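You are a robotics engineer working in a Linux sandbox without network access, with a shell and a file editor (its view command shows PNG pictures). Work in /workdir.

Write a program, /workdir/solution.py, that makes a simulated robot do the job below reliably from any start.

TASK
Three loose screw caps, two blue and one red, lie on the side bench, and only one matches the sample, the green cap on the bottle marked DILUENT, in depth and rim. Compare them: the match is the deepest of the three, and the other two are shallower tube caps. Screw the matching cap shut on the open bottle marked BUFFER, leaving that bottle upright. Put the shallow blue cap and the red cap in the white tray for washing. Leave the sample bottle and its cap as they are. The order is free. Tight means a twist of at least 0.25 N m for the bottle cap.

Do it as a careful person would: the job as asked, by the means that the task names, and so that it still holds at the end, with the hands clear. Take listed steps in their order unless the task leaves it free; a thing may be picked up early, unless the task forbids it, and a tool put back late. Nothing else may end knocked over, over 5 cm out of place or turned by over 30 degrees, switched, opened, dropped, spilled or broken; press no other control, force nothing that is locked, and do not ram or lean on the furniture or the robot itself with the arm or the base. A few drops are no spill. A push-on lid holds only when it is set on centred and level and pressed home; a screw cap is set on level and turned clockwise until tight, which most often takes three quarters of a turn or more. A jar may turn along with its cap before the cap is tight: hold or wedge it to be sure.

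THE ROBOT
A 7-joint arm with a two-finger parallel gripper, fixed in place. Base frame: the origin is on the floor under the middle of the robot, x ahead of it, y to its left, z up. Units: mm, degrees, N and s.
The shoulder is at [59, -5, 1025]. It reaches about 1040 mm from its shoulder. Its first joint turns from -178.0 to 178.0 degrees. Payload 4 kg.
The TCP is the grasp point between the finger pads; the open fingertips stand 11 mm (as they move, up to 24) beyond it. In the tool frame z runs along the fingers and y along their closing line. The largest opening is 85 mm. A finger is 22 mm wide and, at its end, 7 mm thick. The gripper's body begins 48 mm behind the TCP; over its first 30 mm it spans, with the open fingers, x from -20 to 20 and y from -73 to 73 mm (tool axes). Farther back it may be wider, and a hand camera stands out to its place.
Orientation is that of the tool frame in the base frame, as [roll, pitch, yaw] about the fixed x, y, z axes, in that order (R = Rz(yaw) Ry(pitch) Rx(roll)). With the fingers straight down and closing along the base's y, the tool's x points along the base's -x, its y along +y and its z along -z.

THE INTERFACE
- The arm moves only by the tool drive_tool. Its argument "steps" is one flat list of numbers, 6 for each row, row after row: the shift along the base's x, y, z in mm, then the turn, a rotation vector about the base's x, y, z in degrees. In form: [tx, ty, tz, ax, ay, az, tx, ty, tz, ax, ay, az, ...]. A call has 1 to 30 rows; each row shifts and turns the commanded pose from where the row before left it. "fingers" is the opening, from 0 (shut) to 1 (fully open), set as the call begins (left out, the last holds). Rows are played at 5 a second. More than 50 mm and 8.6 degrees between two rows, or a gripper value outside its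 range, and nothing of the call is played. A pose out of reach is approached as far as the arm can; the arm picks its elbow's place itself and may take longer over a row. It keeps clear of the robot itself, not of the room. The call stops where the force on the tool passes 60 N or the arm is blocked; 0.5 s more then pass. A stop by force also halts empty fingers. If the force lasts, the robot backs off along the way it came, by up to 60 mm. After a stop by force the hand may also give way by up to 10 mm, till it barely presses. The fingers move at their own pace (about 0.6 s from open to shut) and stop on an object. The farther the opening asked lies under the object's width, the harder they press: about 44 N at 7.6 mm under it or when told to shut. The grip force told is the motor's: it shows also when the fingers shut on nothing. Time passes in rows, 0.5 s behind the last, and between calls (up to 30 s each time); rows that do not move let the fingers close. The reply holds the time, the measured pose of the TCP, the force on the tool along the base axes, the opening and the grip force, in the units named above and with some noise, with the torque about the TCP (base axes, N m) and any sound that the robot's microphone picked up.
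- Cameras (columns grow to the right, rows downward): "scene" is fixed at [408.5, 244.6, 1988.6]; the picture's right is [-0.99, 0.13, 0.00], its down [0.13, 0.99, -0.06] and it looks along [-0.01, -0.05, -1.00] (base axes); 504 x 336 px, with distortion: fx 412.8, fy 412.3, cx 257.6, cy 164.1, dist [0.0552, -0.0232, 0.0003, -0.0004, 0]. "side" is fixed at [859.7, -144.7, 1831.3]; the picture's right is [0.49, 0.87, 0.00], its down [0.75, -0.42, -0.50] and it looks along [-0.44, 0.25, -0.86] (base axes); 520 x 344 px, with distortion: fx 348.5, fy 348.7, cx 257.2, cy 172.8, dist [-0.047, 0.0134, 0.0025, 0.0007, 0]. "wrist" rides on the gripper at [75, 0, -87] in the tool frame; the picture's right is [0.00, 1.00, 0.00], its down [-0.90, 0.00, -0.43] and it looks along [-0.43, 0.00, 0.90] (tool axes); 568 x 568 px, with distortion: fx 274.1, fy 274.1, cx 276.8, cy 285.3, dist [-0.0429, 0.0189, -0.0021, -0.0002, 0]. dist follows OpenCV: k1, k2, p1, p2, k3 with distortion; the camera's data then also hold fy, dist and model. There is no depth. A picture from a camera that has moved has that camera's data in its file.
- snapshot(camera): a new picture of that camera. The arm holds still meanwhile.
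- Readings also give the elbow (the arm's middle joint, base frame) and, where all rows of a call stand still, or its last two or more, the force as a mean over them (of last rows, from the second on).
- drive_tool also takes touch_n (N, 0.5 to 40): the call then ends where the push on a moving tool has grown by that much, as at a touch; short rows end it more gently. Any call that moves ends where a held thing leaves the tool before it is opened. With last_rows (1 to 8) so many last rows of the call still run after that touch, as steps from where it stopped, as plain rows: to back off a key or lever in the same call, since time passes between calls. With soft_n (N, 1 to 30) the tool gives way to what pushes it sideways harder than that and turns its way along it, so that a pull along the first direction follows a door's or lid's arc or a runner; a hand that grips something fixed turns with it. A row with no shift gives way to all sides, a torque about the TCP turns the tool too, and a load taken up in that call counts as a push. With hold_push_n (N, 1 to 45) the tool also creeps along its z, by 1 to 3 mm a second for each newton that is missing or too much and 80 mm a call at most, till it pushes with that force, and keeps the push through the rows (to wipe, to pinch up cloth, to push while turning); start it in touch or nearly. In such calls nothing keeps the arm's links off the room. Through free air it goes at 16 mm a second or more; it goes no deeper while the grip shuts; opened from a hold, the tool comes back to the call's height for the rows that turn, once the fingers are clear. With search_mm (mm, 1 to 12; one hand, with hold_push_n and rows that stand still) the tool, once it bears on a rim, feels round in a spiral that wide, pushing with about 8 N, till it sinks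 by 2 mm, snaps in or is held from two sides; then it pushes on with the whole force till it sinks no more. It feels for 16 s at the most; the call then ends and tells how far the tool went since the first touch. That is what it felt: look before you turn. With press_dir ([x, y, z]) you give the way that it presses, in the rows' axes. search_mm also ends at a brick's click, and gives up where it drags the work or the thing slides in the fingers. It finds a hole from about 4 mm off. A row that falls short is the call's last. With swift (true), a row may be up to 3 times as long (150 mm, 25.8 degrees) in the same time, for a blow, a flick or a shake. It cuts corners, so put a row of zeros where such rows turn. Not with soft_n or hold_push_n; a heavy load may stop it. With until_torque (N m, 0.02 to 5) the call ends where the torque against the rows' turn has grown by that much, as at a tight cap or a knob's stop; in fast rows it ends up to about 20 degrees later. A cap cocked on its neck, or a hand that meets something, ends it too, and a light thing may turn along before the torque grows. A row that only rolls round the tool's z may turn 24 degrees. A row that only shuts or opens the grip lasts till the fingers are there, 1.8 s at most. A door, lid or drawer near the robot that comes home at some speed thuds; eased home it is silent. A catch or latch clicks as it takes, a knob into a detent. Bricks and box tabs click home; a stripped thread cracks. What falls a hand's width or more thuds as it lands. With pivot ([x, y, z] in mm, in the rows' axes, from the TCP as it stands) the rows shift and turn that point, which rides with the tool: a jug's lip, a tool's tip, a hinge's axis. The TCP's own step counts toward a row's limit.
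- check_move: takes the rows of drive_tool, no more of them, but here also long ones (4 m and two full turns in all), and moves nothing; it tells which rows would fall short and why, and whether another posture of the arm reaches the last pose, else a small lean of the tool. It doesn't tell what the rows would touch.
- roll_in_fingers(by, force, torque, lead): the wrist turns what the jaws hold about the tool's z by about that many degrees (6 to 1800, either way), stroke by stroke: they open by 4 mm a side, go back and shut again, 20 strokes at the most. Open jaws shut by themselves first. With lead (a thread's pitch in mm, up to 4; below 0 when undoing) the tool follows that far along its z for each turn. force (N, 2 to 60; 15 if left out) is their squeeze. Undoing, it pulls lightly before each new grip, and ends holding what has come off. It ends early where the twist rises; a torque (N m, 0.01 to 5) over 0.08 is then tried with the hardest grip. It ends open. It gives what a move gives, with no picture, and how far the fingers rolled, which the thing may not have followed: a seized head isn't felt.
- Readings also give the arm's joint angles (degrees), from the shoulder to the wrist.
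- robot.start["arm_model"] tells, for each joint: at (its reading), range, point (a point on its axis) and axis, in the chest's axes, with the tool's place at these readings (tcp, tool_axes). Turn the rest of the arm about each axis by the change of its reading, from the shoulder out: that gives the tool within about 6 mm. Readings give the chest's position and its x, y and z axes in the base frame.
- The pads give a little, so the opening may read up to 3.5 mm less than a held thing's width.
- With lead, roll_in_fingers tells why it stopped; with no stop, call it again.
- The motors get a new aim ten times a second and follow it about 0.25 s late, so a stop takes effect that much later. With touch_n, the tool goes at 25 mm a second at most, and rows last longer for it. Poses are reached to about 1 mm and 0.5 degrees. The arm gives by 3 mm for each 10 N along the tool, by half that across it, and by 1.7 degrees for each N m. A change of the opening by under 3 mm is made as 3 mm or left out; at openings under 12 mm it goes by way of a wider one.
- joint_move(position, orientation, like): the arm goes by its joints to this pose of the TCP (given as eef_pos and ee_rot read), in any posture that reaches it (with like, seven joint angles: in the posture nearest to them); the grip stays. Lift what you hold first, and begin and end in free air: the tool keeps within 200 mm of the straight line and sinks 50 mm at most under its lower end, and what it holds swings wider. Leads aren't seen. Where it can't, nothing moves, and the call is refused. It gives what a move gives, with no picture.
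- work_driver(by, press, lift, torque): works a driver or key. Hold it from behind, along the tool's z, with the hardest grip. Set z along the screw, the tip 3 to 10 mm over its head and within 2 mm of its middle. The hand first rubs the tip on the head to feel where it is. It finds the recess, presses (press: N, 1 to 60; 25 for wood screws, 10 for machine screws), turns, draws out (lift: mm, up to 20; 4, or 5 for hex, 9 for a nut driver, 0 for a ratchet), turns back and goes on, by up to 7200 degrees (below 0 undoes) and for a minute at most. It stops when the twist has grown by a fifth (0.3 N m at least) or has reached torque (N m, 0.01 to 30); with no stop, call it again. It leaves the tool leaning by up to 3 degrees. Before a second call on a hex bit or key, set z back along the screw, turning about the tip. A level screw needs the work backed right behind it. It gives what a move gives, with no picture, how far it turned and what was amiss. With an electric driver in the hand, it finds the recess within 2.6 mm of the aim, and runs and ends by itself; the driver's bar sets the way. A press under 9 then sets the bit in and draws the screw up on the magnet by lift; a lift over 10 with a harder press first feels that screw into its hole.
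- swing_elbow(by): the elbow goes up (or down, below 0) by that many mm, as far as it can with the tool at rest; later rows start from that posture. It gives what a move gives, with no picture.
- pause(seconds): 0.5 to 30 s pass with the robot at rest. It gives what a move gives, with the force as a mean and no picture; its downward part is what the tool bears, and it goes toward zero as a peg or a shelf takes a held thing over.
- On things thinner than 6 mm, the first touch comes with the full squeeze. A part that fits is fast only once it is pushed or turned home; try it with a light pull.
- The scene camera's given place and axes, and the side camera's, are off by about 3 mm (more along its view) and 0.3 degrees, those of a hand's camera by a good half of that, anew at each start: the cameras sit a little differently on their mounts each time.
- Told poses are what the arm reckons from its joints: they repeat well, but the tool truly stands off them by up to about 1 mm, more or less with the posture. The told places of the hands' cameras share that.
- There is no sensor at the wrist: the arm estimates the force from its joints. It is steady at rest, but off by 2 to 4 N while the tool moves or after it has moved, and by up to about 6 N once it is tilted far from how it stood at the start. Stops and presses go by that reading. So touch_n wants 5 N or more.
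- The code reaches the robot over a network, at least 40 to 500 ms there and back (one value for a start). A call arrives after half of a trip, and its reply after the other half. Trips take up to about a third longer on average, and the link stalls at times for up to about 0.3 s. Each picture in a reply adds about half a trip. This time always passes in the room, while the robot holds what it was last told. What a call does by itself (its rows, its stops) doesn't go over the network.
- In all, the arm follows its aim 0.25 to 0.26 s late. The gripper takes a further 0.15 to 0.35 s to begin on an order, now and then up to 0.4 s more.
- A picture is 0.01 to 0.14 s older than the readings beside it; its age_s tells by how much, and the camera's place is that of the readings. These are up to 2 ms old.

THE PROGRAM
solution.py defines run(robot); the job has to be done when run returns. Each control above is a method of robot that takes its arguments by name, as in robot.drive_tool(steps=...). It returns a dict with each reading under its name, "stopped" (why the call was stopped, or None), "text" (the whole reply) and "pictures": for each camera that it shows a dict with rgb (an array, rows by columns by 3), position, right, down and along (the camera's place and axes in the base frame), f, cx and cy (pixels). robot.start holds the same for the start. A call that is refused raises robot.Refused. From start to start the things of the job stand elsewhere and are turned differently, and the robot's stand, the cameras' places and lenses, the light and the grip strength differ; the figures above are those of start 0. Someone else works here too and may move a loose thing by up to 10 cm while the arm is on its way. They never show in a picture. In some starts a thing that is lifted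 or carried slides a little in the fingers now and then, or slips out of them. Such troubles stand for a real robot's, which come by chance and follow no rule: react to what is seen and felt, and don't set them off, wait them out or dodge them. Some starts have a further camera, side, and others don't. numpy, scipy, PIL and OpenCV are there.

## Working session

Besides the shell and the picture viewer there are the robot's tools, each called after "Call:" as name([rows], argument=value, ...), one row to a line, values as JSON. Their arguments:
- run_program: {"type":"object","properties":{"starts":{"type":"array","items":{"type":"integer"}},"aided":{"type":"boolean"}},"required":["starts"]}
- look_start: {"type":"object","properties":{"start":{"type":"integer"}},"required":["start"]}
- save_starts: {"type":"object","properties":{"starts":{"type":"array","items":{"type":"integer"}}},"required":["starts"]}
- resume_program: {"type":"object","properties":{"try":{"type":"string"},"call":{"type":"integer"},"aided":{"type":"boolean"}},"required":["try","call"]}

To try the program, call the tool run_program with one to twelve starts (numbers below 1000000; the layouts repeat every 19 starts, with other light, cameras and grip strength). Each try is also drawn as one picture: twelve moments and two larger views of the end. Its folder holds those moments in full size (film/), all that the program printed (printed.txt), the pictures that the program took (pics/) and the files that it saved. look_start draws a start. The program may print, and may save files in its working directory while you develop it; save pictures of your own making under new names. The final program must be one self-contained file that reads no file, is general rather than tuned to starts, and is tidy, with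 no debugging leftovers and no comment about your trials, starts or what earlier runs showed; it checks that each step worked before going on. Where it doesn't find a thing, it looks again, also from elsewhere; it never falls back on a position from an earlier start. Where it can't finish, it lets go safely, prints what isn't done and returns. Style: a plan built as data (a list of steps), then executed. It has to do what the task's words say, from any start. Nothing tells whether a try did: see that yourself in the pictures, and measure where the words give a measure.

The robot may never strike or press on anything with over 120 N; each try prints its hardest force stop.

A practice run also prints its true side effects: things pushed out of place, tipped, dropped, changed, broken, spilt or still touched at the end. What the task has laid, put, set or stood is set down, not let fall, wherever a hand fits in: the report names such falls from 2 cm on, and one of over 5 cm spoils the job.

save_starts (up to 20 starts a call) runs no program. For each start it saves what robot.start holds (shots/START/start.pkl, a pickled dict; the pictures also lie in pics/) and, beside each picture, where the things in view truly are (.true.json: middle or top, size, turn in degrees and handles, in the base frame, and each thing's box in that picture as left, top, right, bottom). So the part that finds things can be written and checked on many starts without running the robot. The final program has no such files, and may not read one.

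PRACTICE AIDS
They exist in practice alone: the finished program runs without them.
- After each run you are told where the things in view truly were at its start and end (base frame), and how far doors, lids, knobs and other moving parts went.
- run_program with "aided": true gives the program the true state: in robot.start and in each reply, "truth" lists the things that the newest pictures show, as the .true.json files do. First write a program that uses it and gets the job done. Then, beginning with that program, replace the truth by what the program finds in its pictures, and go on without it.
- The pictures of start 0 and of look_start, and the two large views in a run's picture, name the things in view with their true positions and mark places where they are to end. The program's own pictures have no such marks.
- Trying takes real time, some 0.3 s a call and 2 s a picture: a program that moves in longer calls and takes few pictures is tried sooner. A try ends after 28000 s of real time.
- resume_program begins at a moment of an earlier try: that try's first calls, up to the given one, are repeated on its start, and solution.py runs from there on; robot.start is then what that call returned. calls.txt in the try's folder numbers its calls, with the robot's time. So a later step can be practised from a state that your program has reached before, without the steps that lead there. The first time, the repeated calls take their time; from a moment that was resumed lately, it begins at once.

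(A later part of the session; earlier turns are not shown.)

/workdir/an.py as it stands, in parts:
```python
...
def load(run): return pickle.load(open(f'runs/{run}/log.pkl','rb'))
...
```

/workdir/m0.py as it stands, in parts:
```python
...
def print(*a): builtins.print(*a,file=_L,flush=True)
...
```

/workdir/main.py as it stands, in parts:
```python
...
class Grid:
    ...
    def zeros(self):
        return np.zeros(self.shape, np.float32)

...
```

```bash
cd /workdir && python3 - <<'E'
import pickle,numpy as np
s,log=pickle.load(open('runs/034_start68/log.pkl','rb'))
print({k:v for k,v in s.items() if k not in('pictures','truth')})
for i in range(9):
    e=log[i]; print(i,{k:(np.round(v,2).tolist() if k=='steps' else v) for k,v in e['args'].items()} if i in (0,1,5,6) else '');print(e['reply']['text'][:700])
E
head -12 runs/034_start68/calls.txt; ls runs/034_start68 runs/034_start68/film
```

```text
{'stopped': None, 'text': 'time_s: 0.0\neef_pos: [122.5, 355.2, 1143.7]\nee_rot: [-179.9, 0.0, -180.0]\nft_force: [0.0, 0.0, 0.0]\nmoment: [0.0, 0.0, 0.0]\ngrip_width: 85.3\ngripper_force: 0.1\njoint angles: [77.7, 6.5, -2.4, 81.6, 0.3, 92.0, 99.9]\nelbow: [75.0, 45.0, 1443.0]\nchest position: [-0.1, 0.1, 1024.7]\nchest axes: [[1.0, 0.0002, 0.0], [-0.0002, 1.0, 0.0], [0.0, 0.0, 1.0]]', 'time_s': 0.0, 'eef_pos': [122.5, 355.2, 1143.7], 'ee_rot': [-179.9, 0.0, -180.0], 'ft_force': [0.0, 0.0, 0.0], 'moment': [0.0, 0.0, 0.0], 'grip_width': 85.3, 'gripper_force': 0.1, 'joint angles': [77.7, 6.5, -2.4, 81.6, 0.3, 92.0, 99.9], 'elbow': [75.0, 45.0, 1443.0], 'chest position': [-0.1, 0.1, 1024.7], 'chest axes': [[1.0, 0.0002, 0.0], [-0.0002, 1.0, 0.0], [0.0, 0.0, 1.0]], 'arm_model': {'at': [77.75, 6.47, -2.38, 81.64, 0.26, 91.96, 99.9], 'range': [[-175.0, 175.0], [-126.0, 126.0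], [-175.0, 175.0], [2.0, 145.0], [-175.0, 175.0], [-117.0, 117.0], [-175.0, 175.0]], 'point': [[60.0, 0.0, -128.4], [65.3, -1.1, 0.0], [76.5, 20.7, 209.0], [75.3, 44.9, 418.1], [104.8, 251.2, 425.0], [122.8, 355.6, 428.5], [122.6, 355.4, 261.1]], 'axis': [[0.0, 0.0, 1.0], [-0.9772, 0.2122, 0.0], [-0.0239, -0.1101, -0.9936], [-0.9852, 0.1716, 0.0047], [-0.1717, -0.9846, -0.0331], [-0.9851, 0.1718, 0.0001], [0.0003, 0.0011, 1.0]], 'slides': [False, False, False, False, False, False, False], 'tcp': [122.5, 355.3, 119.0], 'tool_axes': [[-1.0, -0.0002, 0.0003], [-0.0002, 1.0, -0.0011], [-0.0003, -0.0011, -1.0]]}}
0 {'steps': [0.0, 0.0, 30.43, 0.04, 0.01, -0.0, 0.0, 0.0, 30.43, 0.03, -0.01, -0.0, 0.0, 0.0, 30.43, 0.03, -0.01, 0.0]}
time_s: 1.4
eef_pos: [123.1, 355.1, 1147.7]
ee_rot: [180.0, 0.0, -180.0]
ft_force: [1.5, 2.1, -1.0]
moment: [-0.34, 0.15, 0.08]
grip_width: 85.3
gripper_force: 0.0
joint angles: [71.5, 6.7, -9.6, 80.8, 1.1, 92.6, 99.0]
elbow: [80.0, 44.0, 1443.1]
joints allow a turn about the tool's z of: [110.0, -80.0]
chest position: [-0.1, 0.1, 1024.7]
chest axes: [[1.0, 0.0, 0.0], [0.0, 1.0, 0.0], [0.0, 0.0, 1.0]]
stops so far: 1
stopped in row 2: the arm was blocked (arm near the robot's body); the commanded pose is now the measured one
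1 {'steps': [0.0, 0.0, 29.1, 0.0, -0.0, -0.0, 0.0, 0.0, 29.1, -0.0, 0.0, 0.0, 0.0, 0.0, 29.1, -0.0, 0.0, 0.0]}
time_s: 2.5
eef_pos: [122.8, 355.8, 1152.9]
ee_rot: [180.0, 0.0, -180.0]
ft_force: [1.5, 0.0, -0.8]
moment: [-0.07, 0.22, 0.05]
grip_width: 85.3
gripper_force: 0.1
joint angles: [71.2, 6.8, -10.0, 79.7, 1.2, 93.5, 98.9]
elbow: [81.0, 43.9, 1443.1]
joints allow a turn about the tool's z of: [100.0, -80.0]
chest position: [-0.1, 0.1, 1024.7]
chest axes: [[1.0, 0.0, 0.0], [0.0, 1.0, 0.0], [0.0, 0.0, 1.0]]
stops so far: 2
stopped in row 2: the arm was blocked (arm near the robot's body); the commanded pose is now the measured one
2 
time_s: 3.6
eef_pos: [123.0, 355.3, 1158.2]
ee_rot: [180.0, 0.0, -180.0]
ft_force: [-1.0, 0.2, 0.9]
moment: [0.01, -0.12, 0.1]
grip_width: 85.3
gripper_force: 0.2
joint angles: [70.9, 6.9, -10.4, 78.7, 1.2, 94.5, 98.9]
elbow: [81.0, 45.0, 1443.0]
joints allow a turn about the tool's z of: [80.0, -80.0]
chest position: [-0.1, 0.1, 1024.7]
chest axes: [[1.0, 0.0, 0.0], [0.0, 1.0, 0.0], [0.0, 0.0, 1.0]]
stops so far: 3
stopped in row 2: the arm was blocked (arm near the robot's body); the commanded pose is now the measured one
3 
time_s: 4.6
eef_pos: [122.9, 355.6, 1157.6]
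ee_rot: [180.0, 0.0, -180.0]
ft_force: [-0.5, 1.5, -1.0]
moment: [-0.2, -0.04, 0.02]
grip_width: 85.3
gripper_force: 0.0
joint angles: [70.8, 6.9, -10.6, 78.8, 1.3, 94.5, 98.9]
elbow: [82.1, 45.0, 1442.8]
joints allow a turn about the tool's z of: [80.0, -80.0]
chest position: [-0.1, 0.1, 1024.7]
chest axes: [[1.0, 0.0, 0.0], [0.0, 1.0, 0.0], [0.0, 0.0, 1.0]]
stops so far: 4
stopped in row 1: the arm was blocked (arm near the robot's body); the commanded pose is now the measured one
4 
time_s: 5.6
eef_pos: [122.9, 355.6, 1158.0]
ee_rot: [180.0, 0.0, -180.0]
ft_force: [0.2, 0.7, 0.0]
moment: [-0.14, 0.06, -0.05]
grip_width: 85.3
gripper_force: 0.1
joint angles: [70.5, 6.9, -10.8, 78.7, 1.3, 94.5, 98.8]
elbow: [82.1, 45.0, 1442.8]
joints allow a turn about the tool's z of: [90.0, -80.0]
chest position: [-0.1, 0.1, 1024.7]
chest axes: [[1.0, 0.0, 0.0], [0.0, 1.0, 0.0], [0.0, 0.0, 1.0]]
stops so far: 5
stopped in row 2: the arm was blocked (arm near the robot's body); the commanded pose is now the measured one
5 {'steps': [0.0, 0.0, 38.5, 0.0, -0.0, -0.0, 0.0, 0.0, 38.5, -0.0, 0.0, 0.0]}
time_s: 6.6
eef_pos: [123.0, 355.6, 1157.8]
ee_rot: [180.0, 0.0, -180.0]
ft_force: [0.7, 0.3, 0.9]
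moment: [-0.1, 0.06, 0.04]
grip_width: 85.3
gripper_force: 0.0
joint angles: [70.3, 6.9, -11.0, 78.7, 1.3, 94.5, 98.8]
elbow: [82.1, 45.0, 1442.8]
joints allow a turn about the tool's z of: [90.0, -80.0]
chest position: [-0.1, 0.1, 1024.7]
chest axes: [[1.0, 0.0, 0.0], [0.0, 1.0, 0.0], [0.0, 0.0, 1.0]]
stops so far: 6
stopped in row 1: the arm was blocked (arm near the robot's body); the commanded pose is now the measured one
6 {'steps': [0.0, 0.0, 38.6, 0.0, -0.0, -0.0, 0.0, 0.0, 38.6, -0.0, 0.0, 0.0]}
time_s: 7.8
eef_pos: [123.5, 355.0, 1235.8]
ee_rot: [179.7, 0.0, 179.9]
ft_force: [1.7, -0.1, -0.4]
moment: [-0.08, 0.2, 0.0]
grip_width: 85.3
gripper_force: 0.0
joint angles: [65.0, 9.5, -19.4, 61.5, 3.3, 109.2, 96.9]
elbow: [93.8, 58.8, 1439.9]
joints allow a turn about the tool's z of: [0.0, -80.0]
the forearm leant on something, up to 24 N
chest position: [-0.1, 0.1, 1024.7]
chest axes: [[1.0, 0.0, 0.0], [0.0, 1.0, 0.0], [0.0, 0.0, 1.0]]
stops so far: 6
7 
time_s: 9.6
eef_pos: [137.0, 433.4, 1244.8]
ee_rot: [172.1, 0.0, 169.7]
ft_force: [1.3, -0.6, 0.2]
moment: [0.1, 0.08, 0.08]
grip_width: 85.3
gripper_force: 0.0
joint angles: [77.9, 14.8, -3.0, 52.9, 1.0, 104.4, 89.3]
elbow: [88.0, 104.1, 1432.1]
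the forearm leant on something, up to 26 N
chest position: [-0.1, 0.1, 1024.7]
chest axes: [[1.0, 0.0, 0.0], [0.0, 1.0, 0.0], [0.0, 0.0, 1.0]]
stops so far: 6
8 
time_s: 17.5
eef_pos: [439.8, -222.6, 1244.8]
ee_rot: [172.0, -0.1, 59.9]
ft_force: [0.4, -0.5, -0.2]
moment: [-0.02, 0.11, 0.11]
grip_width: 85.3
gripper_force: 0.0
joint angles: [-66.6, 29.7, -82.7, 51.5, 38.0, 112.2, 65.0]
elbow: [131.0, -189.9, 1393.8]
joints allow a turn about the tool's z of: [260.0, -110.0]
chest position: [-0.1, -0.0, 1024.7]
chest axes: [[1.0, 0.0, 0.0], [0.0, 1.0, 0.0], [0.0, 0.0, 1.0]]
stops so far: 6
1 1.4 s drive_tool
2 2.5 s drive_tool
3 3.6 s drive_tool
4 4.6 s drive_tool
5 5.6 s drive_tool
6 6.6 s drive_tool
7 7.8 s drive_tool
8 9.6 s joint_move
9 17.5 s drive_tool
10 17.8 s snapshot
11 22.7 s joint_move
12 24.8 s drive_tool
runs/034_start68:
calls.txt
film
film.png
log.pkl
pics
printed.txt
solution.py

runs/034_start68/film:
00_0s.png
01_23s.png
02_46s.png
03_67s.png
04_100s.png
05_146s.png
06_176s.png
07_225s.png
08_269s.png
09_315s.png
10_389s.png
11_452s.png
```

View /workdir/runs/034_start68/film.png

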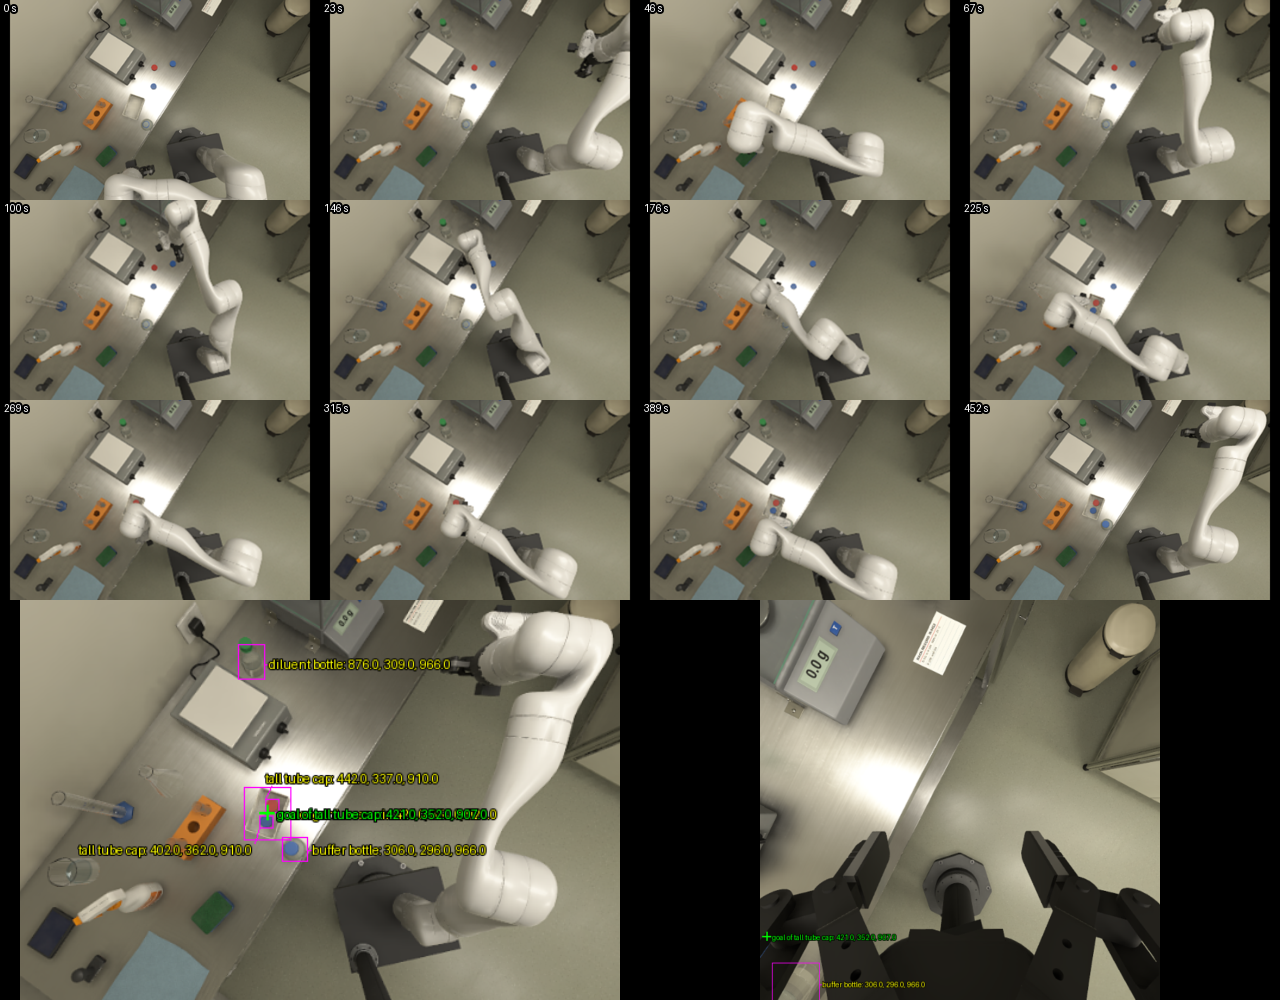

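```bash
cd /workdir && cat > t30.py <<'E'
import pickle,numpy as np,glob,sys,re,collections
known=('time_s','eef_pos','ee_rot','ft_force','moment','grip_width','gripper_force','joint angles','elbow','joints allow','chest ','stops so far')
for f in sorted(sum((glob.glob(f'runs/{p}*/log.pkl') for p in sys.argv[1:]),[])):
    try: s,log=pickle.load(open(f,'rb'))
    except Exception as e: print(f,'bad'); continue
    out=[]
    for i,e in enumerate(log):
        r=e['reply']
        for l in r.get('text','').split('\n'):
            if any(w in l for w in ('leant','blocked','body','thud','crack','sound','hit','struck')):
                out.append((i,e['stack'][-3:],l[:70],np.round(r.get('joint angles',[0])).tolist(),np.round(r.get('eef_pos',[0])).tolist()))
    print(f.split('/')[1],np.round(s['eef_pos']),np.round(s['joint angles']),len(out))
    for o in out[:3]: print('     ',o)
E
python3 t30.py 02 03 2>&1 | cut -c1-230
```

```text
023_start6 [ 372.   60. 1144.] [-60.  18. -95.  87.  18.  95. 147.] 0
023_start9 [ 390.  189. 1217.] [ 19.  12. -15.  62.   3. 106. 147.] 0
024_start1 [ 345.  151. 1208.] [ 27.   2.  -0.  74.   0. 103. 152.] 0
024_start6 [ 372.   60. 1144.] [-60.  18. -95.  87.  18.  95. 147.] 0
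024_start9 [ 390.  189. 1217.] [ 19.  12. -15.  62.   3. 106. 147.] 0
025_start29 [ 272.  259. 1144.] [ 49.   3.  -1.  86.   0.  92. 130.] 0
025_start31 [ 450.   11. 1144.] [127. -34.  83.  79.  35. 103. 143.] 0
025_start32 [ 354.  127. 1267.] [  1.   6. -26.  60.   3. 115. 154.] 2
      (353, ['sweep', 'go', 'drive'], 'heard: thud', [32.0, 15.0, 31.0, 61.0, -11.0, 82.0, 8.0], [582.0, 112.0, 1234.0])
      (354, ['recover', 'set_opening', 'drive'], 'heard: thud', [32.0, 15.0, 31.0, 61.0, -11.0, 82.0, 8.0], [582.0, 111.0, 1234.0])
025_start34 [ 224.  302. 1144.] [ 61.   4.  -1.  84.   0.  92. 119.] 1
      (348, ['travel', 'go', 'drive'], 'heard: thud', [4.0, 30.0, 1.0, 58.0, -1.0, 91.0, 87.0], [590.0, 30.0, 1090.0])
025_start37 [  90.  365. 1196.] [ 86.   8.   1.  70.  -0. 102.  95.] 0
025_start6 [ 372.   60. 1144.] [-60.  18. -95.  87.  18.  95. 147.] 0
026_start37 [  90.  365. 1196.] [ 86.   8.   1.  70.  -0. 102.  95.] 0
027_start32 [ 354.  127. 1267.] [  1.   6. -26.  60.   3. 115. 154.] 0
027_start34 [ 224.  302. 1144.] [ 61.   4.  -1.  84.   0.  92. 119.] 0
027_start35 [ 428.  108. 1144.] [-29.  19. -66.  77.  18.  95. 146.] 0
027_start40 [ 216.  308. 1144.] [ 61.   4.  -2.  84.   0.  92. 117.] 0
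027_start42 [ 250.  282. 1144.] [ 54.   4.  -2.  85.   0.  92. 124.] 0
027_start45 [ 370.  273. 1144.] [ 40.  14.  -2.  73.   0.  94. 138.] 0
028_start41 [ 374.  268. 1144.] [ 40.  14.  -0.  73.   0.  94. 140.] 0
028_start43 [ 376.  -25. 1144.] [-117.  -26.  -73.   87.  -25.  100. -139.] 0
029_start41 [ 374.  268. 1144.] [ 40.  14.  -0.  73.   0.  94. 140.] 0
030_start38 [ 282.  248. 1144.] [ 47.   3.  -1.  86.   0.  92. 132.] 1
      (90, ['travel', 'go', 'drive'], 'heard: thud', [30.0, 23.0, -0.0, 70.0, 0.0, 86.0, -39.0], [476.0, 237.0, 1085.0])
030_start39 [ 377.   12. 1144.] [108. -27.  71.  90.  26.  99. 144.] 0
030_start56 [ 379.  259. 1144.] [ 36.  14.  -3.  73.   1.  94. 140.] 0
034_start65 [ 222.  304. 1144.] [ 62.   4.  -0.  84.   0.  92. 118.] 0
034_start68 [ 122.  355. 1144.] [ 78.   6.  -2.  82.   0.  92. 100.] 8
      (0, ['rise_to', 'go', 'drive'], "stopped in row 2: the arm was blocked (arm near the robot's body); the", [72.0, 7.0, -10.0, 81.0, 1.0, 93.0, 99.0], [123.0, 355.0, 1148.0])
      (1, ['rise_to', 'go', 'drive'], "stopped in row 2: the arm was blocked (arm near the robot's body); the", [71.0, 7.0, -10.0, 80.0, 1.0, 94.0, 99.0], [123.0, 356.0, 1153.0])
      (2, ['rise_to', 'go', 'drive'], "stopped in row 2: the arm was blocked (arm near the robot's body); the", [71.0, 7.0, -10.0, 79.0, 1.0, 94.0, 99.0], [123.0, 355.0, 1158.0])
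034_start71 [ 173.  334. 1144.] [ 70.   5.  -1.  83.   0.  92. 109.] 0
034_start74 [ 422. -140. 1144.] [   6.   11.   36.   78.   -6.   93. -152.] 0
```

View /workdir/runs/034_start68/film/00_0s.png

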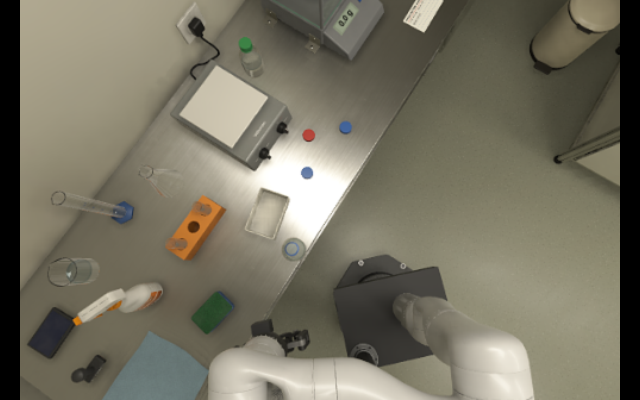

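```bash
cd /workdir && python3 - <<'E'
import pickle,numpy as np,glob,cv2
ims=[]
for run in ['034_start68','025_start37','034_start71','034_start65','034_start74','028_start43']:
    s,log=pickle.load(open(f'runs/{run}/log.pkl','rb'))
    print(run,list(s['pictures']),[ (k,np.round(p['position']).tolist(),np.round(p['along'],2).tolist()) for k,p in s['pictures'].items() if k!='wrist'])
    im=cv2.imread(sorted(glob.glob(f'runs/{run}/film/*.png'))[-1]); im=cv2.resize(im,(640,400)); cv2.putText(im,run,(30,20),0,0.6,(0,255,255),2); ims.append(im)
cv2.imwrite('v/mast.png',np.vstack([np.hstack(ims[i:i+2]) for i in (0,2,4)]))
E
```

```text
034_start68 ['scene', 'wrist', 'side'] [('scene', [256.0, 214.0, 1941.0], [0.17, -0.04, -0.98]), ('side', [601.0, -479.0, 1509.0], [-0.16, 0.83, -0.53])]
025_start37 ['scene', 'wrist', 'side'] [('scene', [359.0, 534.0, 1900.0], [0.05, -0.27, -0.96]), ('side', [449.0, -243.0, 1778.0], [0.02, 0.62, -0.78])]
034_start71 ['scene', 'wrist', 'side'] [('scene', [291.0, 327.0, 1929.0], [0.1, -0.15, -0.98]), ('side', [828.0, -123.0, 1789.0], [-0.41, 0.36, -0.84])]
034_start65 ['scene', 'wrist', 'side'] [('scene', [312.0, 283.0, 1854.0], [0.2, -0.16, -0.97]), ('side', [1037.0, -87.0, 1568.0], [-0.68, 0.34, -0.66])]
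034_start74 ['scene', 'wrist', 'side'] [('scene', [105.0, 80.0, 2227.0], [0.2, 0.09, -0.98]), ('side', [-127.0, 484.0, 1650.0], [0.51, -0.43, -0.75])]
028_start43 ['scene', 'wrist', 'side'] [('scene', [613.0, 445.0, 2264.0], [-0.02, -0.19, -0.98]), ('side', [123.0, 602.0, 1704.0], [0.4, -0.47, -0.78])]
```

View /workdir/v/mast.png

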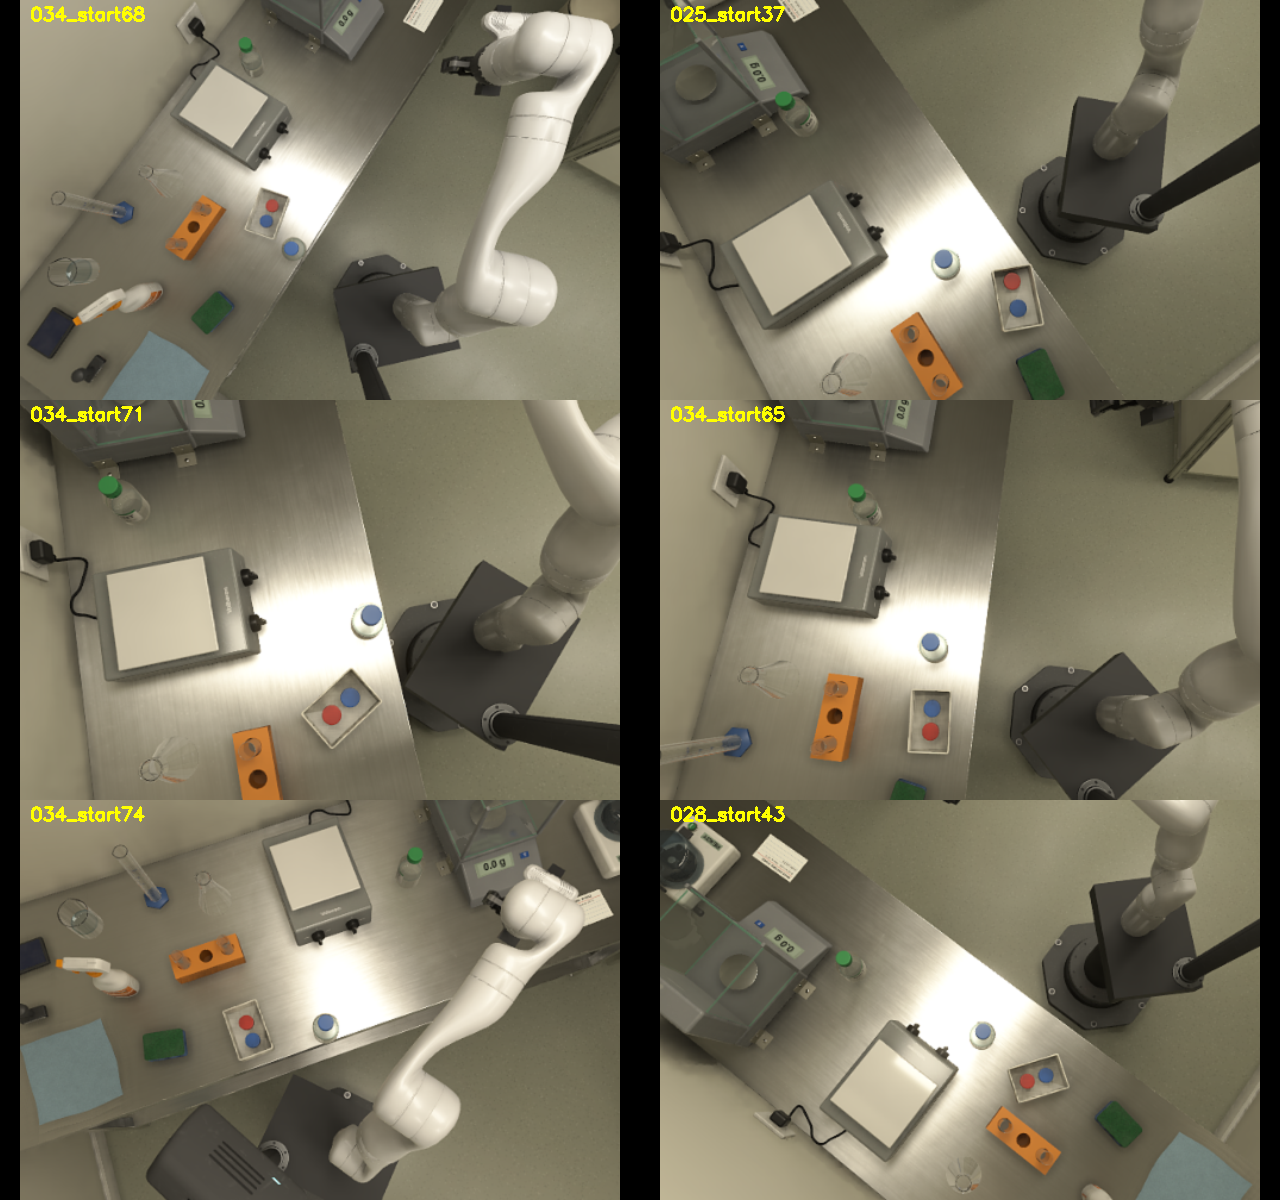

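```bash
cd /workdir && python3 - <<'E'
import pickle,numpy as np,glob,cv2
ims=[]
for run,cam in [('034_start68','side'),('034_start68','scene'),('025_start37','side'),('034_start74','scene'),('034_start65','side'),('034_start71','side')]:
    s,log=pickle.load(open(f'runs/{run}/log.pkl','rb'))
    im=cv2.cvtColor(np.asarray(s['pictures'][cam]['rgb']),cv2.COLOR_RGB2BGR); print(im.shape)
    k=min(720/im.shape[1],480/im.shape[0]); im=cv2.resize(im,None,fx=k,fy=k,interpolation=cv2.INTER_CUBIC)
    o=np.zeros((480,720,3),np.uint8); o[:im.shape[0],:im.shape[1]]=im; cv2.putText(o,run+cam,(30,20),0,0.6,(0,255,255),2); ims.append(o)
cv2.imwrite('v/mast2.png',np.vstack([np.hstack(ims[i:i+2]) for i in (0,2,4)]))
E
```

```text
(344, 520, 3)
(336, 504, 3)
(344, 520, 3)
(336, 504, 3)
(344, 520, 3)
(344, 520, 3)
```

View /workdir/v/mast2.png

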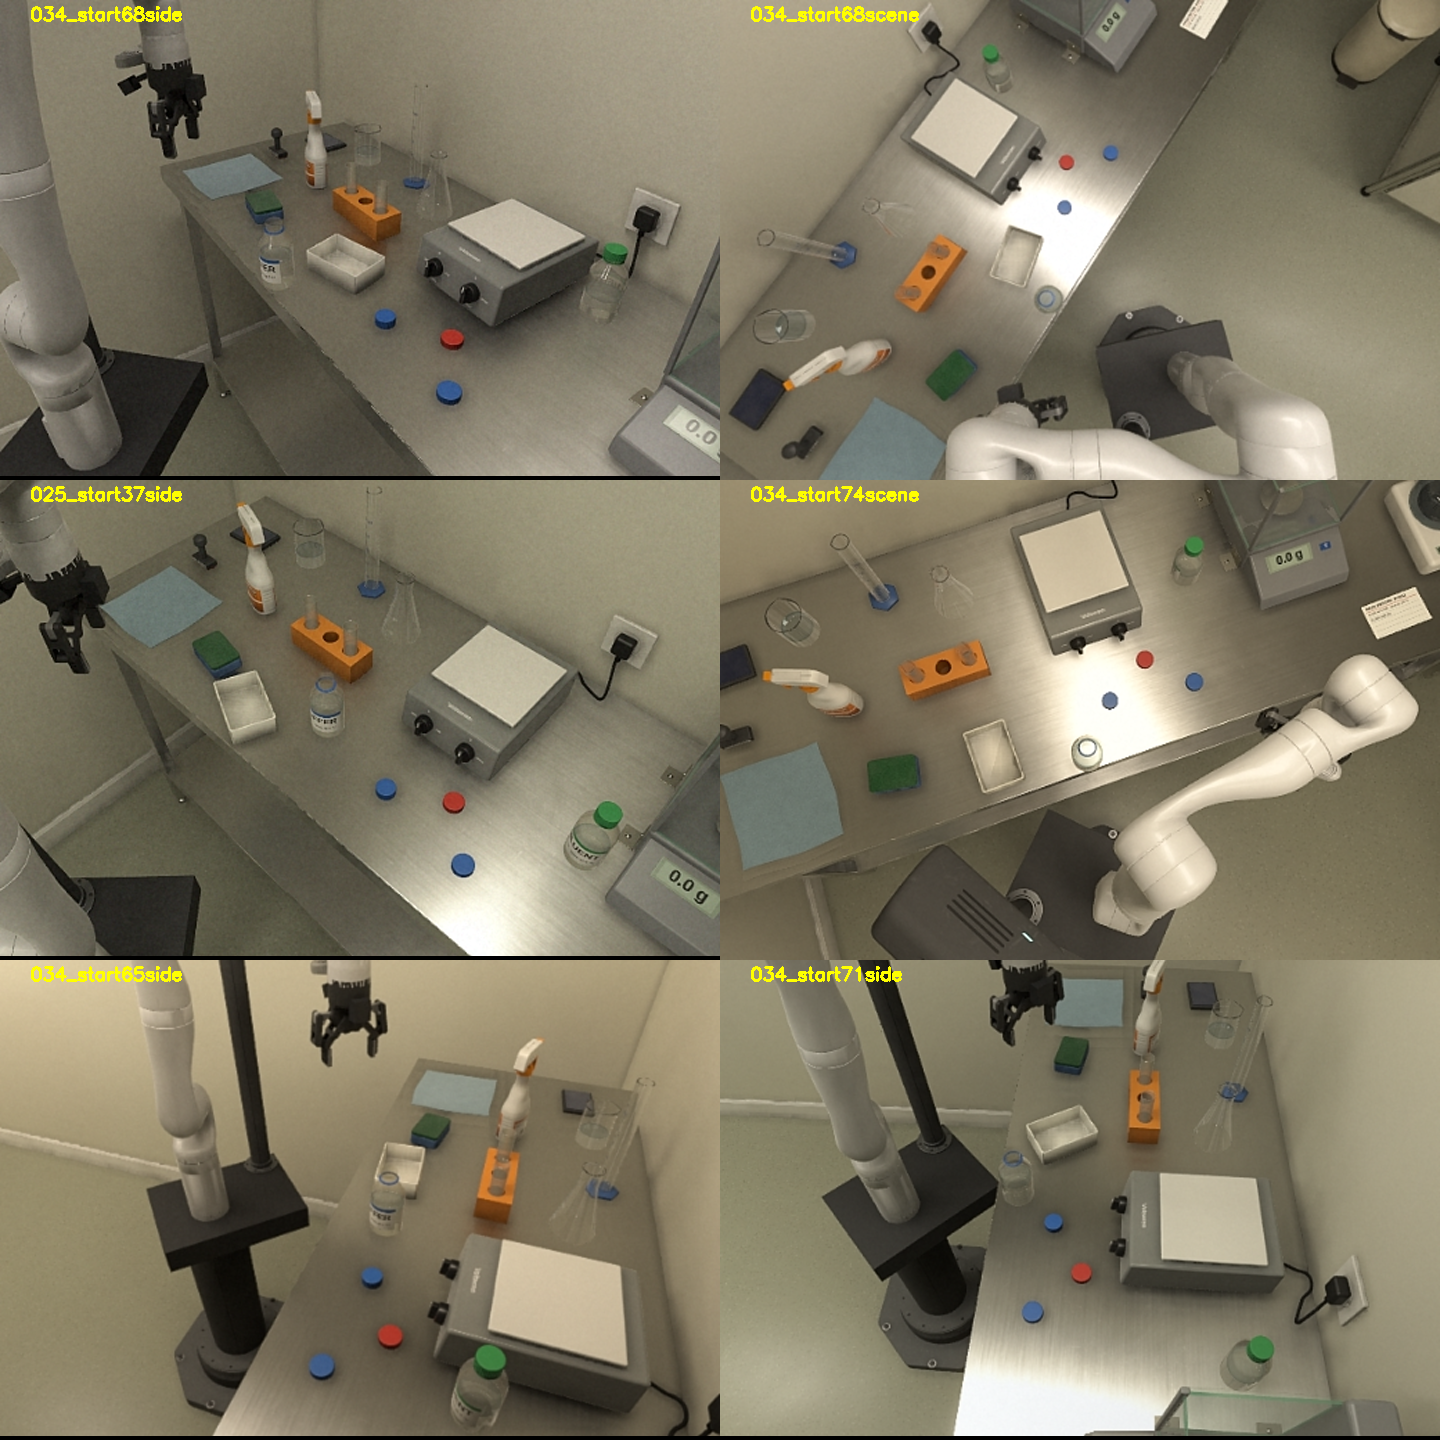

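```bash
cd /workdir && cat > t31.py <<'E'
import pickle,numpy as np,glob,cv2
def ray(p,px):
    K=np.array([[p['f'],0,p['cx']],[0,p.get('fy',p['f']),p['cy']],[0,0,1]])
    u=cv2.undistortPoints(np.array([[px]],float),K,np.array(p['dist'],float))[0,0]
    return np.array(p['position']),np.array([*u,1])@np.array([p['right'],p['down'],p['along']])
def hit(p,px,z):
    o,d=ray(p,px); return (o+d*(z-o[2])/d[2]).round()
S=lambda r:pickle.load(open(f'runs/{r}/log.pkl','rb'))[0]
s=S('034_start74'); p=s['pictures']['scene']; k=720/504
print('foot',hit(p,(303/k,427/k),896))
for z in (1500,1600,1700,1800): print(z,[hit(p,(x/k,y/k),z)[:2].tolist() for x,y in[(228,366),(150,445),(335,462)]])
s=S('034_start68'); p=s['pictures']['scene']; print('foot',hit(p,(413/k,425/k),896))
s=S('034_start65'); p=s['pictures']['side']; k=720/520; print('foot',hit(p,(260/k,202/k),896))
print(sorted(glob.glob('shots/*'))[:60])
E
python3 t31.py; python3 - <<'E'
import pickle,glob,numpy as np,cv2
ims=[]
for f in sorted(glob.glob('/workdir/shots/*/start.pkl')):
    s=pickle.load(open(f,'rb'))
    print(f.split('/')[-2],np.round(s['eef_pos']),np.round(s['joint angles']),np.round(s['pictures']['scene']['position']))
E
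```

```text
foot [-28. 157. 896.]
1500 [[54.0, 225.0], [-52.0, 260.0], [16.0, 76.0]]
1600 [[61.0, 205.0], [-31.0, 235.0], [28.0, 77.0]]
1700 [[68.0, 185.0], [-9.0, 211.0], [40.0, 77.0]]
1800 [[75.0, 165.0], [13.0, 186.0], [53.0, 78.0]]
foot [-10. 169. 896.]
foot [134. 122. 896.]
['shots/0', 'shots/1', 'shots/10', 'shots/11', 'shots/12', 'shots/13', 'shots/14', 'shots/15', 'shots/16', 'shots/17', 'shots/18', 'shots/19', 'shots/2', 'shots/3', 'shots/4', 'shots/5', 'shots/6', 'shots/7', 'shots/8', 'shots/9']
0 [ 362. -100. 1172.] [ -11.    1.    8.   83.   -0.   97. -161.] [ 408.  245. 1989.]
1 [ 345.  151. 1208.] [ 27.   2.  -0.  74.   0. 103. 152.] [ 399.  179. 1946.]
10 [ 331.  178. 1203.] [ 32.   2.  -2.  75.   0. 102. 147.] [ 385.  414. 1866.]
11 [ 215.  309. 1184.] [ 65.   5.   2.  76.  -0.  99. 117.] [ 296.  419. 1952.]
12 [ 370.  241. 1144.] [ 36.  11.  -2.  76.   0.  93. 142.] [ 346.  404. 2280.]
13 [ 376.   -2. 1213.] [109. -24.  72.  76.  24. 110. 151.] [ 566.  449. 1868.]
14 [ 171.  335. 1168.] [ 72.   6.   1.  78.  -0.  96. 109.] [ 398.  252. 1949.]
15 [ 370.  -68. 1190.] [   2.    1.   15.   79.   -0.  100. -167.] [ 465.  481. 2187.]
16 [ 433.  155. 1173.] [ -4.  16. -38.  68.  10.  99. 148.] [ 445.  440. 1903.]
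17 [ 373.   48. 1188.] [117. -26.  71.  81.  25. 106. 139.] [ 209.  290. 1885.]
18 [ 110.  360. 1144.] [80.  7. -2. 81.  0. 92. 98.] [ 322.  390. 1923.]
19 [ 373.   50. 1144.] [-62.  20. -96.  87.  20.  95. 147.] [ 513.  350. 2315.]
2 [ 397.  231. 1144.] [ 26.  14. -11.  73.   3.  94. 143.] [ 481.  238. 1914.]
3 [ 339.  164. 1216.] [ 30.   3.  -0.  72.   0. 105. 150.] [ 610.   98. 1883.]
4 [ 375.   22. 1145.] [108. -25.  72.  90.  24.  98. 146.] [ 696.  406. 1930.]
5 [ 399.  228. 1144.] [ 25.  14. -12.  73.   3.  94. 144.] [ 568.  272. 1932.]
6 [ 372.   60. 1144.] [-60.  18. -95.  87.  18.  95. 147.] [ 639.  428. 1959.]
7 [ 371.   63. 1169.] [118. -25.  72.  85.  24. 102. 138.] [ 549.  324. 1930.]
8 [ 362.  102. 1144.] [-53.  12. -85.  86.  11.  92. 148.] [ 741.  247. 1840.]
9 [ 390.  189. 1217.] [ 19.  12. -15.  62.   3. 106. 147.] [ 435.  277. 1847.]
```

```bash
cd /workdir && python3 - <<'E'
import pickle,glob,numpy as np,cv2
def proj(p,X):
    s=(np.array(X,float)-p['position'])@np.array([p['right'],p['down'],p['along']]).T
    return np.array([p['cx']+p['f']*s[0]/s[2],p['cy']+p['f']*s[1]/s[2]]),s[2]
S={f.split('/')[-2]:pickle.load(open(f,'rb')) for f in glob.glob('shots/*/start.pkl')}
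for f in glob.glob('runs/0[23]*/log.pkl'):
    try: S[f.split('/')[1].split('start')[1]]=pickle.load(open(f,'rb'))[0]
    except Exception: pass
ims=[]
for n,s in S.items():
    for c,p in s['pictures'].items():
        if c=='wrist': continue
        q,d=proj(p,(10,170,1600)); h,w=p['rgb'].shape[:2]
        if d>50 and -40<q[0]<w+40 and -40<q[1]<h+40:
            print(n,c,np.round(p['position']),q.round())
            im=cv2.cvtColor(np.asarray(p['rgb']),cv2.COLOR_RGB2BGR).copy()
            for z in (900,1300,1400,1500,1600,1700):
                u,_=proj(p,(-20,160,z)); cv2.circle(im,tuple(int(x) for x in u),2,(0,0,255),-1)
            o=np.zeros((344,520,3),np.uint8); o[:h,:w]=im; cv2.putText(o,n+c,(30,20),0,0.6,(0,255,255),2); ims.append(o)
while len(ims)%3: ims.append(ims[0]*0)
cv2.imwrite('v/mast3.png',np.vstack([np.hstack(ims[i:i+3]) for i in range(0,len(ims),3)]))
E
```

```text
17 side [-150.  792. 1923.] [430.  10.]
13 side [-113.  781. 1861.] [542.  29.]
12 scene [ 346.  404. 2280.] [533. 205.]
29 scene [ 276.  214. 2260.] [425. 280.]
41 scene [ 364.  535. 2224.] [478.  30.]
74 scene [ 105.   80. 2227.] [165. 303.]
35 side [ -72.  826. 1916.] [553.  34.]
```

View /workdir/v/mast3.png

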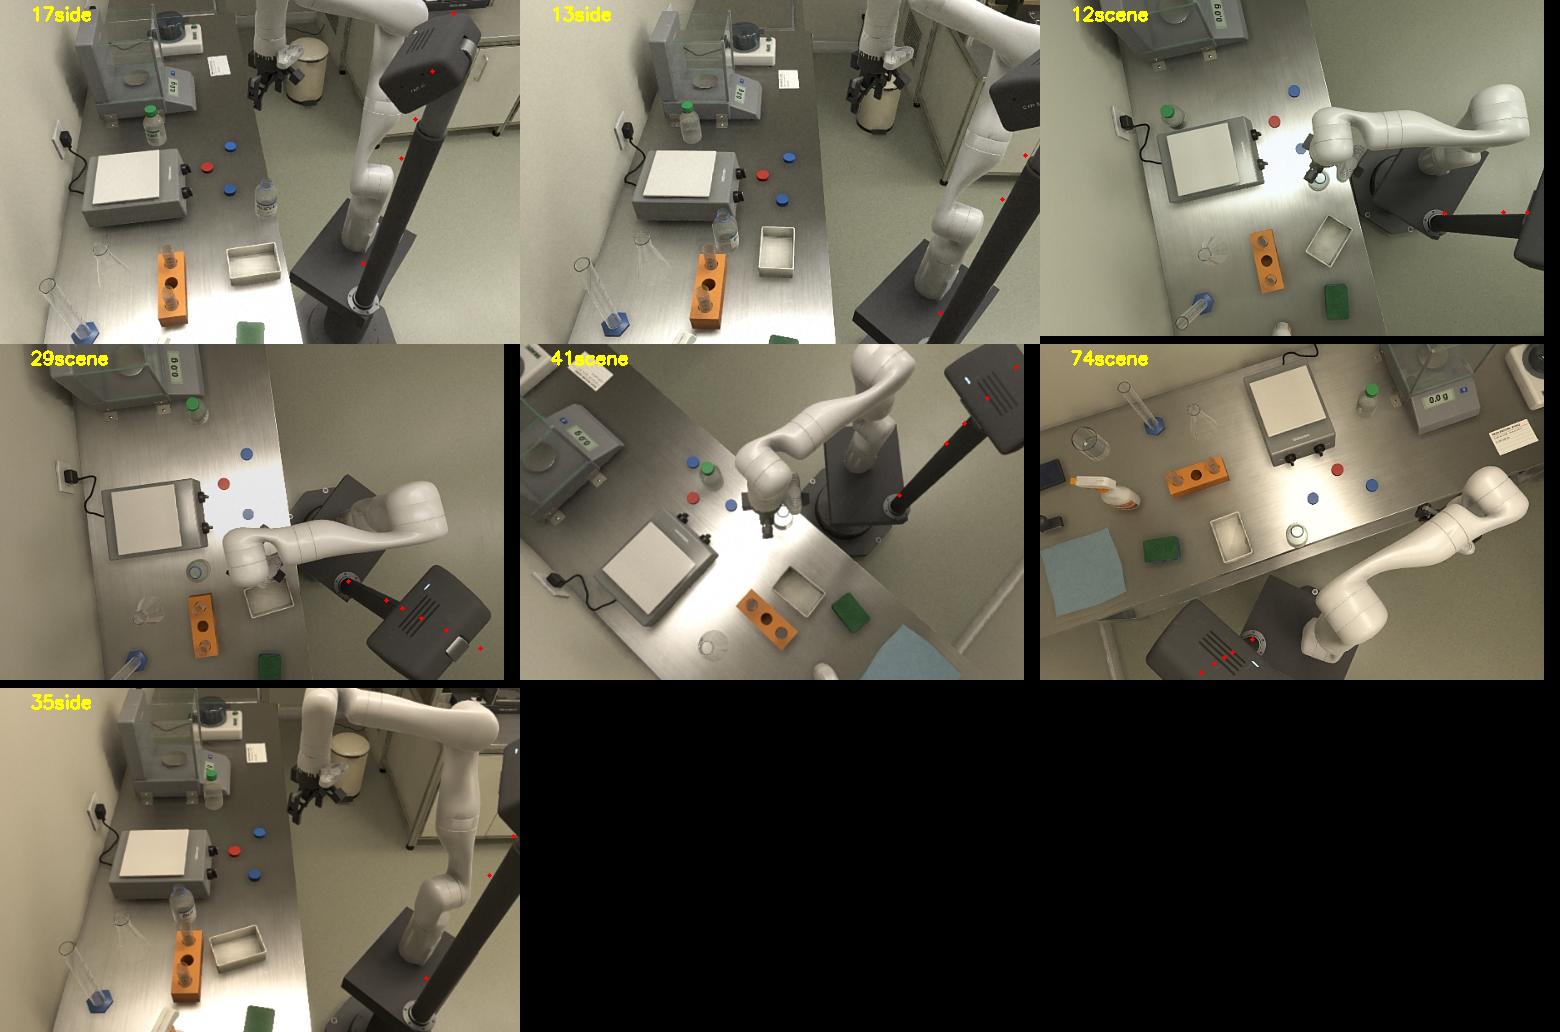

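```bash
cd /workdir && cat > t32.py <<'E'
import pickle,numpy as np,glob,sys,math
from scipy.spatial.transform import Rotation as R
lo,hi=np.array([-80,90,1490.]),np.array([55,260,1620.])
def gap(r):
    e=np.array(r['elbow']); w=np.array(r['eef_pos'])-309*R.from_euler('xyz',r['ee_rot'],degrees=True).apply([0,0,1])
    P=e+np.linspace(0,1,30)[:,None]*(w-e)
    return np.linalg.norm(np.maximum(np.maximum(lo-P,P-hi),0),axis=1).min()
b=lambda p:math.degrees(math.atan2(p[1],p[0]-60))
for f in sorted(sum((glob.glob(f'runs/{p}*/log.pkl') for p in sys.argv[1:]),[])):
    try: s,log=pickle.load(open(f,'rb'))
    except Exception as e: continue
    M=[(i,e) for i,e in enumerate(log) if 'elbow' in e['reply']]
    sc=s['pictures']['scene']; eye,al=np.array(sc['position']),np.array(sc['along']); mid=eye+al*(900-eye[2])/al[2]
    H=[(b(e['reply']['eef_pos']),e['reply']['joint angles'][2]) for i,e in M if e['reply']['eef_pos'][2]>1200 and i>3]
    L=[(b(e['reply']['eef_pos']),e['reply']['joint angles'][2]) for i,e in M if e['reply']['eef_pos'][2]<1120]
    g=sorted((round(gap(e['reply'])),i,e['name'][:5],e['stack'][-3:][0]) for i,e in M)
    print(f.split('/')[1],'mid',round(b(mid)),'start',round(b(s['eef_pos'])),round(gap(s)),'high',np.round(max(H)),np.round(min(H)),'low',np.round(max(L)),np.round(min(L)[0]),g[:3])
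E
python3 t32.py 025 027 028 030 034
```

```text
025_start29 mid 29 start 51 79 high [ 85. -37.] [-26.  60.] low [ 82. -11.] 5.0 [(42, 28, 'drive', 'sweep'), (60, 26, 'drive', 'sweep'), (63, 71, 'joint', 'put_in_tray')]
025_start31 mid 34 start 2 320 high [ 89. -33.] [-21.  54.] low [68. -7.] 9.0 [(45, 29, 'drive', 'sweep'), (49, 196, 'drive', 'sweep'), (66, 27, 'drive', 'sweep')]
025_start32 mid 19 start 23 114 high [ 87. -12.] [-50.  10.] low [48. 19.] 4.0 [(37, 345, 'drive', 'sweep'), (39, 822, 'drive', 'sweep'), (40, 142, 'drive', 'sweep')]
025_start34 mid 15 start 62 68 high [ 83. -18.] [-53.   3.] low [ 49. -18.] -3.0 [(56, 184, 'drive', 'sweep'), (63, 0, 'drive', 'rise_to'), (64, 627, 'drive', 'sweep')]
025_start37 mid 36 start 85 29 high [105. -59.] [-32.  33.] low [70. 14.] 15.0 [(8, 243, 'drive', 'sweep'), (25, 0, 'drive', 'rise_to'), (25, 28, 'drive', 'sweep')]
025_start6 mid 22 start 11 211 high [ 77. -22.] [-34.  22.] low [65. 10.] 11.0 [(86, 246, 'drive', 'sweep'), (88, 244, 'drive', 'sweep'), (89, 29, 'drive', 'sweep')]
027_start32 mid 19 start 23 114 high [ 87. -21.] [-50.  33.] low [51. 22.] 4.0 [(46, 257, 'drive', 'sweep'), (72, 255, 'drive', 'sweep'), (77, 259, 'drive', 'sweep')]
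027_start34 mid 15 start 62 68 high [ 71. -37.] [-40.   3.] low [ 47. -30.] -3.0 [(63, 0, 'drive', 'rise_to'), (83, 1, 'joint', 'survey'), (95, 212, 'joint', 'sweep')]
027_start35 mid 22 start 16 211 high [ 77. -22.] [-33.  15.] low [54.  4.] 8.0 [(86, 32, 'drive', 'sweep'), (88, 30, 'drive', 'sweep'), (89, 250, 'drive', 'sweep')]
027_start40 mid 21 start 63 68 high [ 77. -38.] [-34.  43.] low [ 55. -20.] -3.0 [(62, 0, 'drive', 'rise_to'), (72, 205, 'drive', 'sweep'), (73, 207, 'drive', 'sweep')]
027_start42 mid 27 start 56 74 high [83. -5.] [-28.  35.] low [ 58. -27.] 8.0 [(48, 28, 'drive', 'sweep'), (52, 242, 'drive', 'sweep'), (60, 26, 'drive', 'sweep')]
027_start45 mid 16 start 41 106 high [ 71. -35.] [-40.   4.] low [66. -9.] 1.0 [(73, 71, 'joint', 'put_in_tray'), (73, 77, 'drive', 'rise_to'), (76, 68, 'drive', 'travel')]
028_start41 mid 32 start 40 106 high [101. -30.] [-36.  23.] low [65. -8.] 4.0 [(20, 463, 'drive', 'sweep'), (23, 174, 'drive', 'sweep'), (25, 465, 'drive', 'sweep')]
028_start43 mid 20 start -4 121 high [ 88. -42.] [-49.   3.] low [53. 13.] 7.0 [(47, 176, 'drive', 'sweep'), (59, 265, 'drive', 'sweep'), (75, 269, 'joint', 'sweep')]
030_start38 mid 20 start 48 82 high [ 88. -44.] [-49.   7.] low [70. -4.] 8.0 [(59, 223, 'drive', 'sweep'), (61, 422, 'drive', 'sweep'), (71, 30, 'drive', 'sweep')]
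030_start39 mid 35 start 2 264 high [ 90. -32.] [-20.  -1.] low [67. -7.] 16.0 [(43, 29, 'drive', 'sweep'), (51, 202, 'drive', 'sweep'), (63, 27, 'drive', 'sweep')]
030_start56 mid 31 start 39 109 high [ 86. -10.] [-24.   2.] low [69. -5.] 14.0 [(42, 28, 'drive', 'sweep'), (62, 26, 'drive', 'sweep'), (62, 206, 'drive', 'sweep')]
034_start65 mid 16 start 62 68 high [ 71. -37.] [-39.   1.] low [ 57. -32.] 4.0 [(62, 0, 'drive', 'rise_to'), (83, 1, 'joint', 'survey'), (89, 207, 'drive', 'sweep')]
034_start68 mid 25 start 80 53 high [80. -3.] [-30.  -0.] low [58.  3.] 8.0 [(50, 7, 'joint', 'survey'), (51, 6, 'drive', 'rise_to'), (54, 2, 'drive', 'rise_to')]
034_start71 mid 26 start 71 59 high [ 82. -39.] [-29.   1.] low [ 60. -27.] 5.0 [(54, 0, 'drive', 'rise_to'), (64, 209, 'drive', 'sweep'), (71, 1, 'joint', 'survey')]
034_start74 mid 34 start -21 135 high [ 89. -24.] [-22.  28.] low [ 72. -31.] 5.0 [(42, 206, 'drive', 'sweep'), (54, 28, 'drive', 'sweep'), (56, 204, 'drive', 'sweep')]
```

```bash
cd /workdir && cat > t33.py <<'E'
import pickle,glob,numpy as np,cv2
exec(open('t31.py').read().split('S=lambda')[0])
S={f.split('/')[-2]:f for f in glob.glob('shots/*/start.pkl')}
def get(n):
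    if str(n) in S: return pickle.load(open(S[str(n)],'rb'))
    return pickle.load(open(sorted(glob.glob(f'runs/0[23]*_start{n}/log.pkl'))[0],'rb'))[0]
def tri(obs):
    A=np.zeros((3,3));b=np.zeros(3);Rs=[]
    for n,c,px in obs:
        o,d=ray(get(n)['pictures'][c],px); d/=np.linalg.norm(d); M=np.eye(3)-np.outer(d,d); A+=M;b+=M@o;Rs.append((o,M))
    X=np.linalg.solve(A,b); print(X.round(),[round(np.linalg.norm(M@(X-o))) for o,M in Rs])
tri([(29,'scene',(427,587-344)),(41,'scene',(968-520,381-344)),(74,'scene',(1256-1040,664-344)),(35,'side',(517,750-688))])
tri([(29,'scene',(349,585-344)),(41,'scene',(894-520,505-344)),(74,'scene',(1252-1040,643-344)),(17,'side',(365,300)),(35,'side',(420,1018-688)),(65,'side',(260/1.385,202/1.385)),(68,'scene',(413/1.4286,425/1.4286))])
E
python3 t33.py
```

```text
[  20.  117. 1518.] [8, 17, 17, 19]
[-53. 164. 747.] [7, 19, 10, 8, 13, 9, 5]
```

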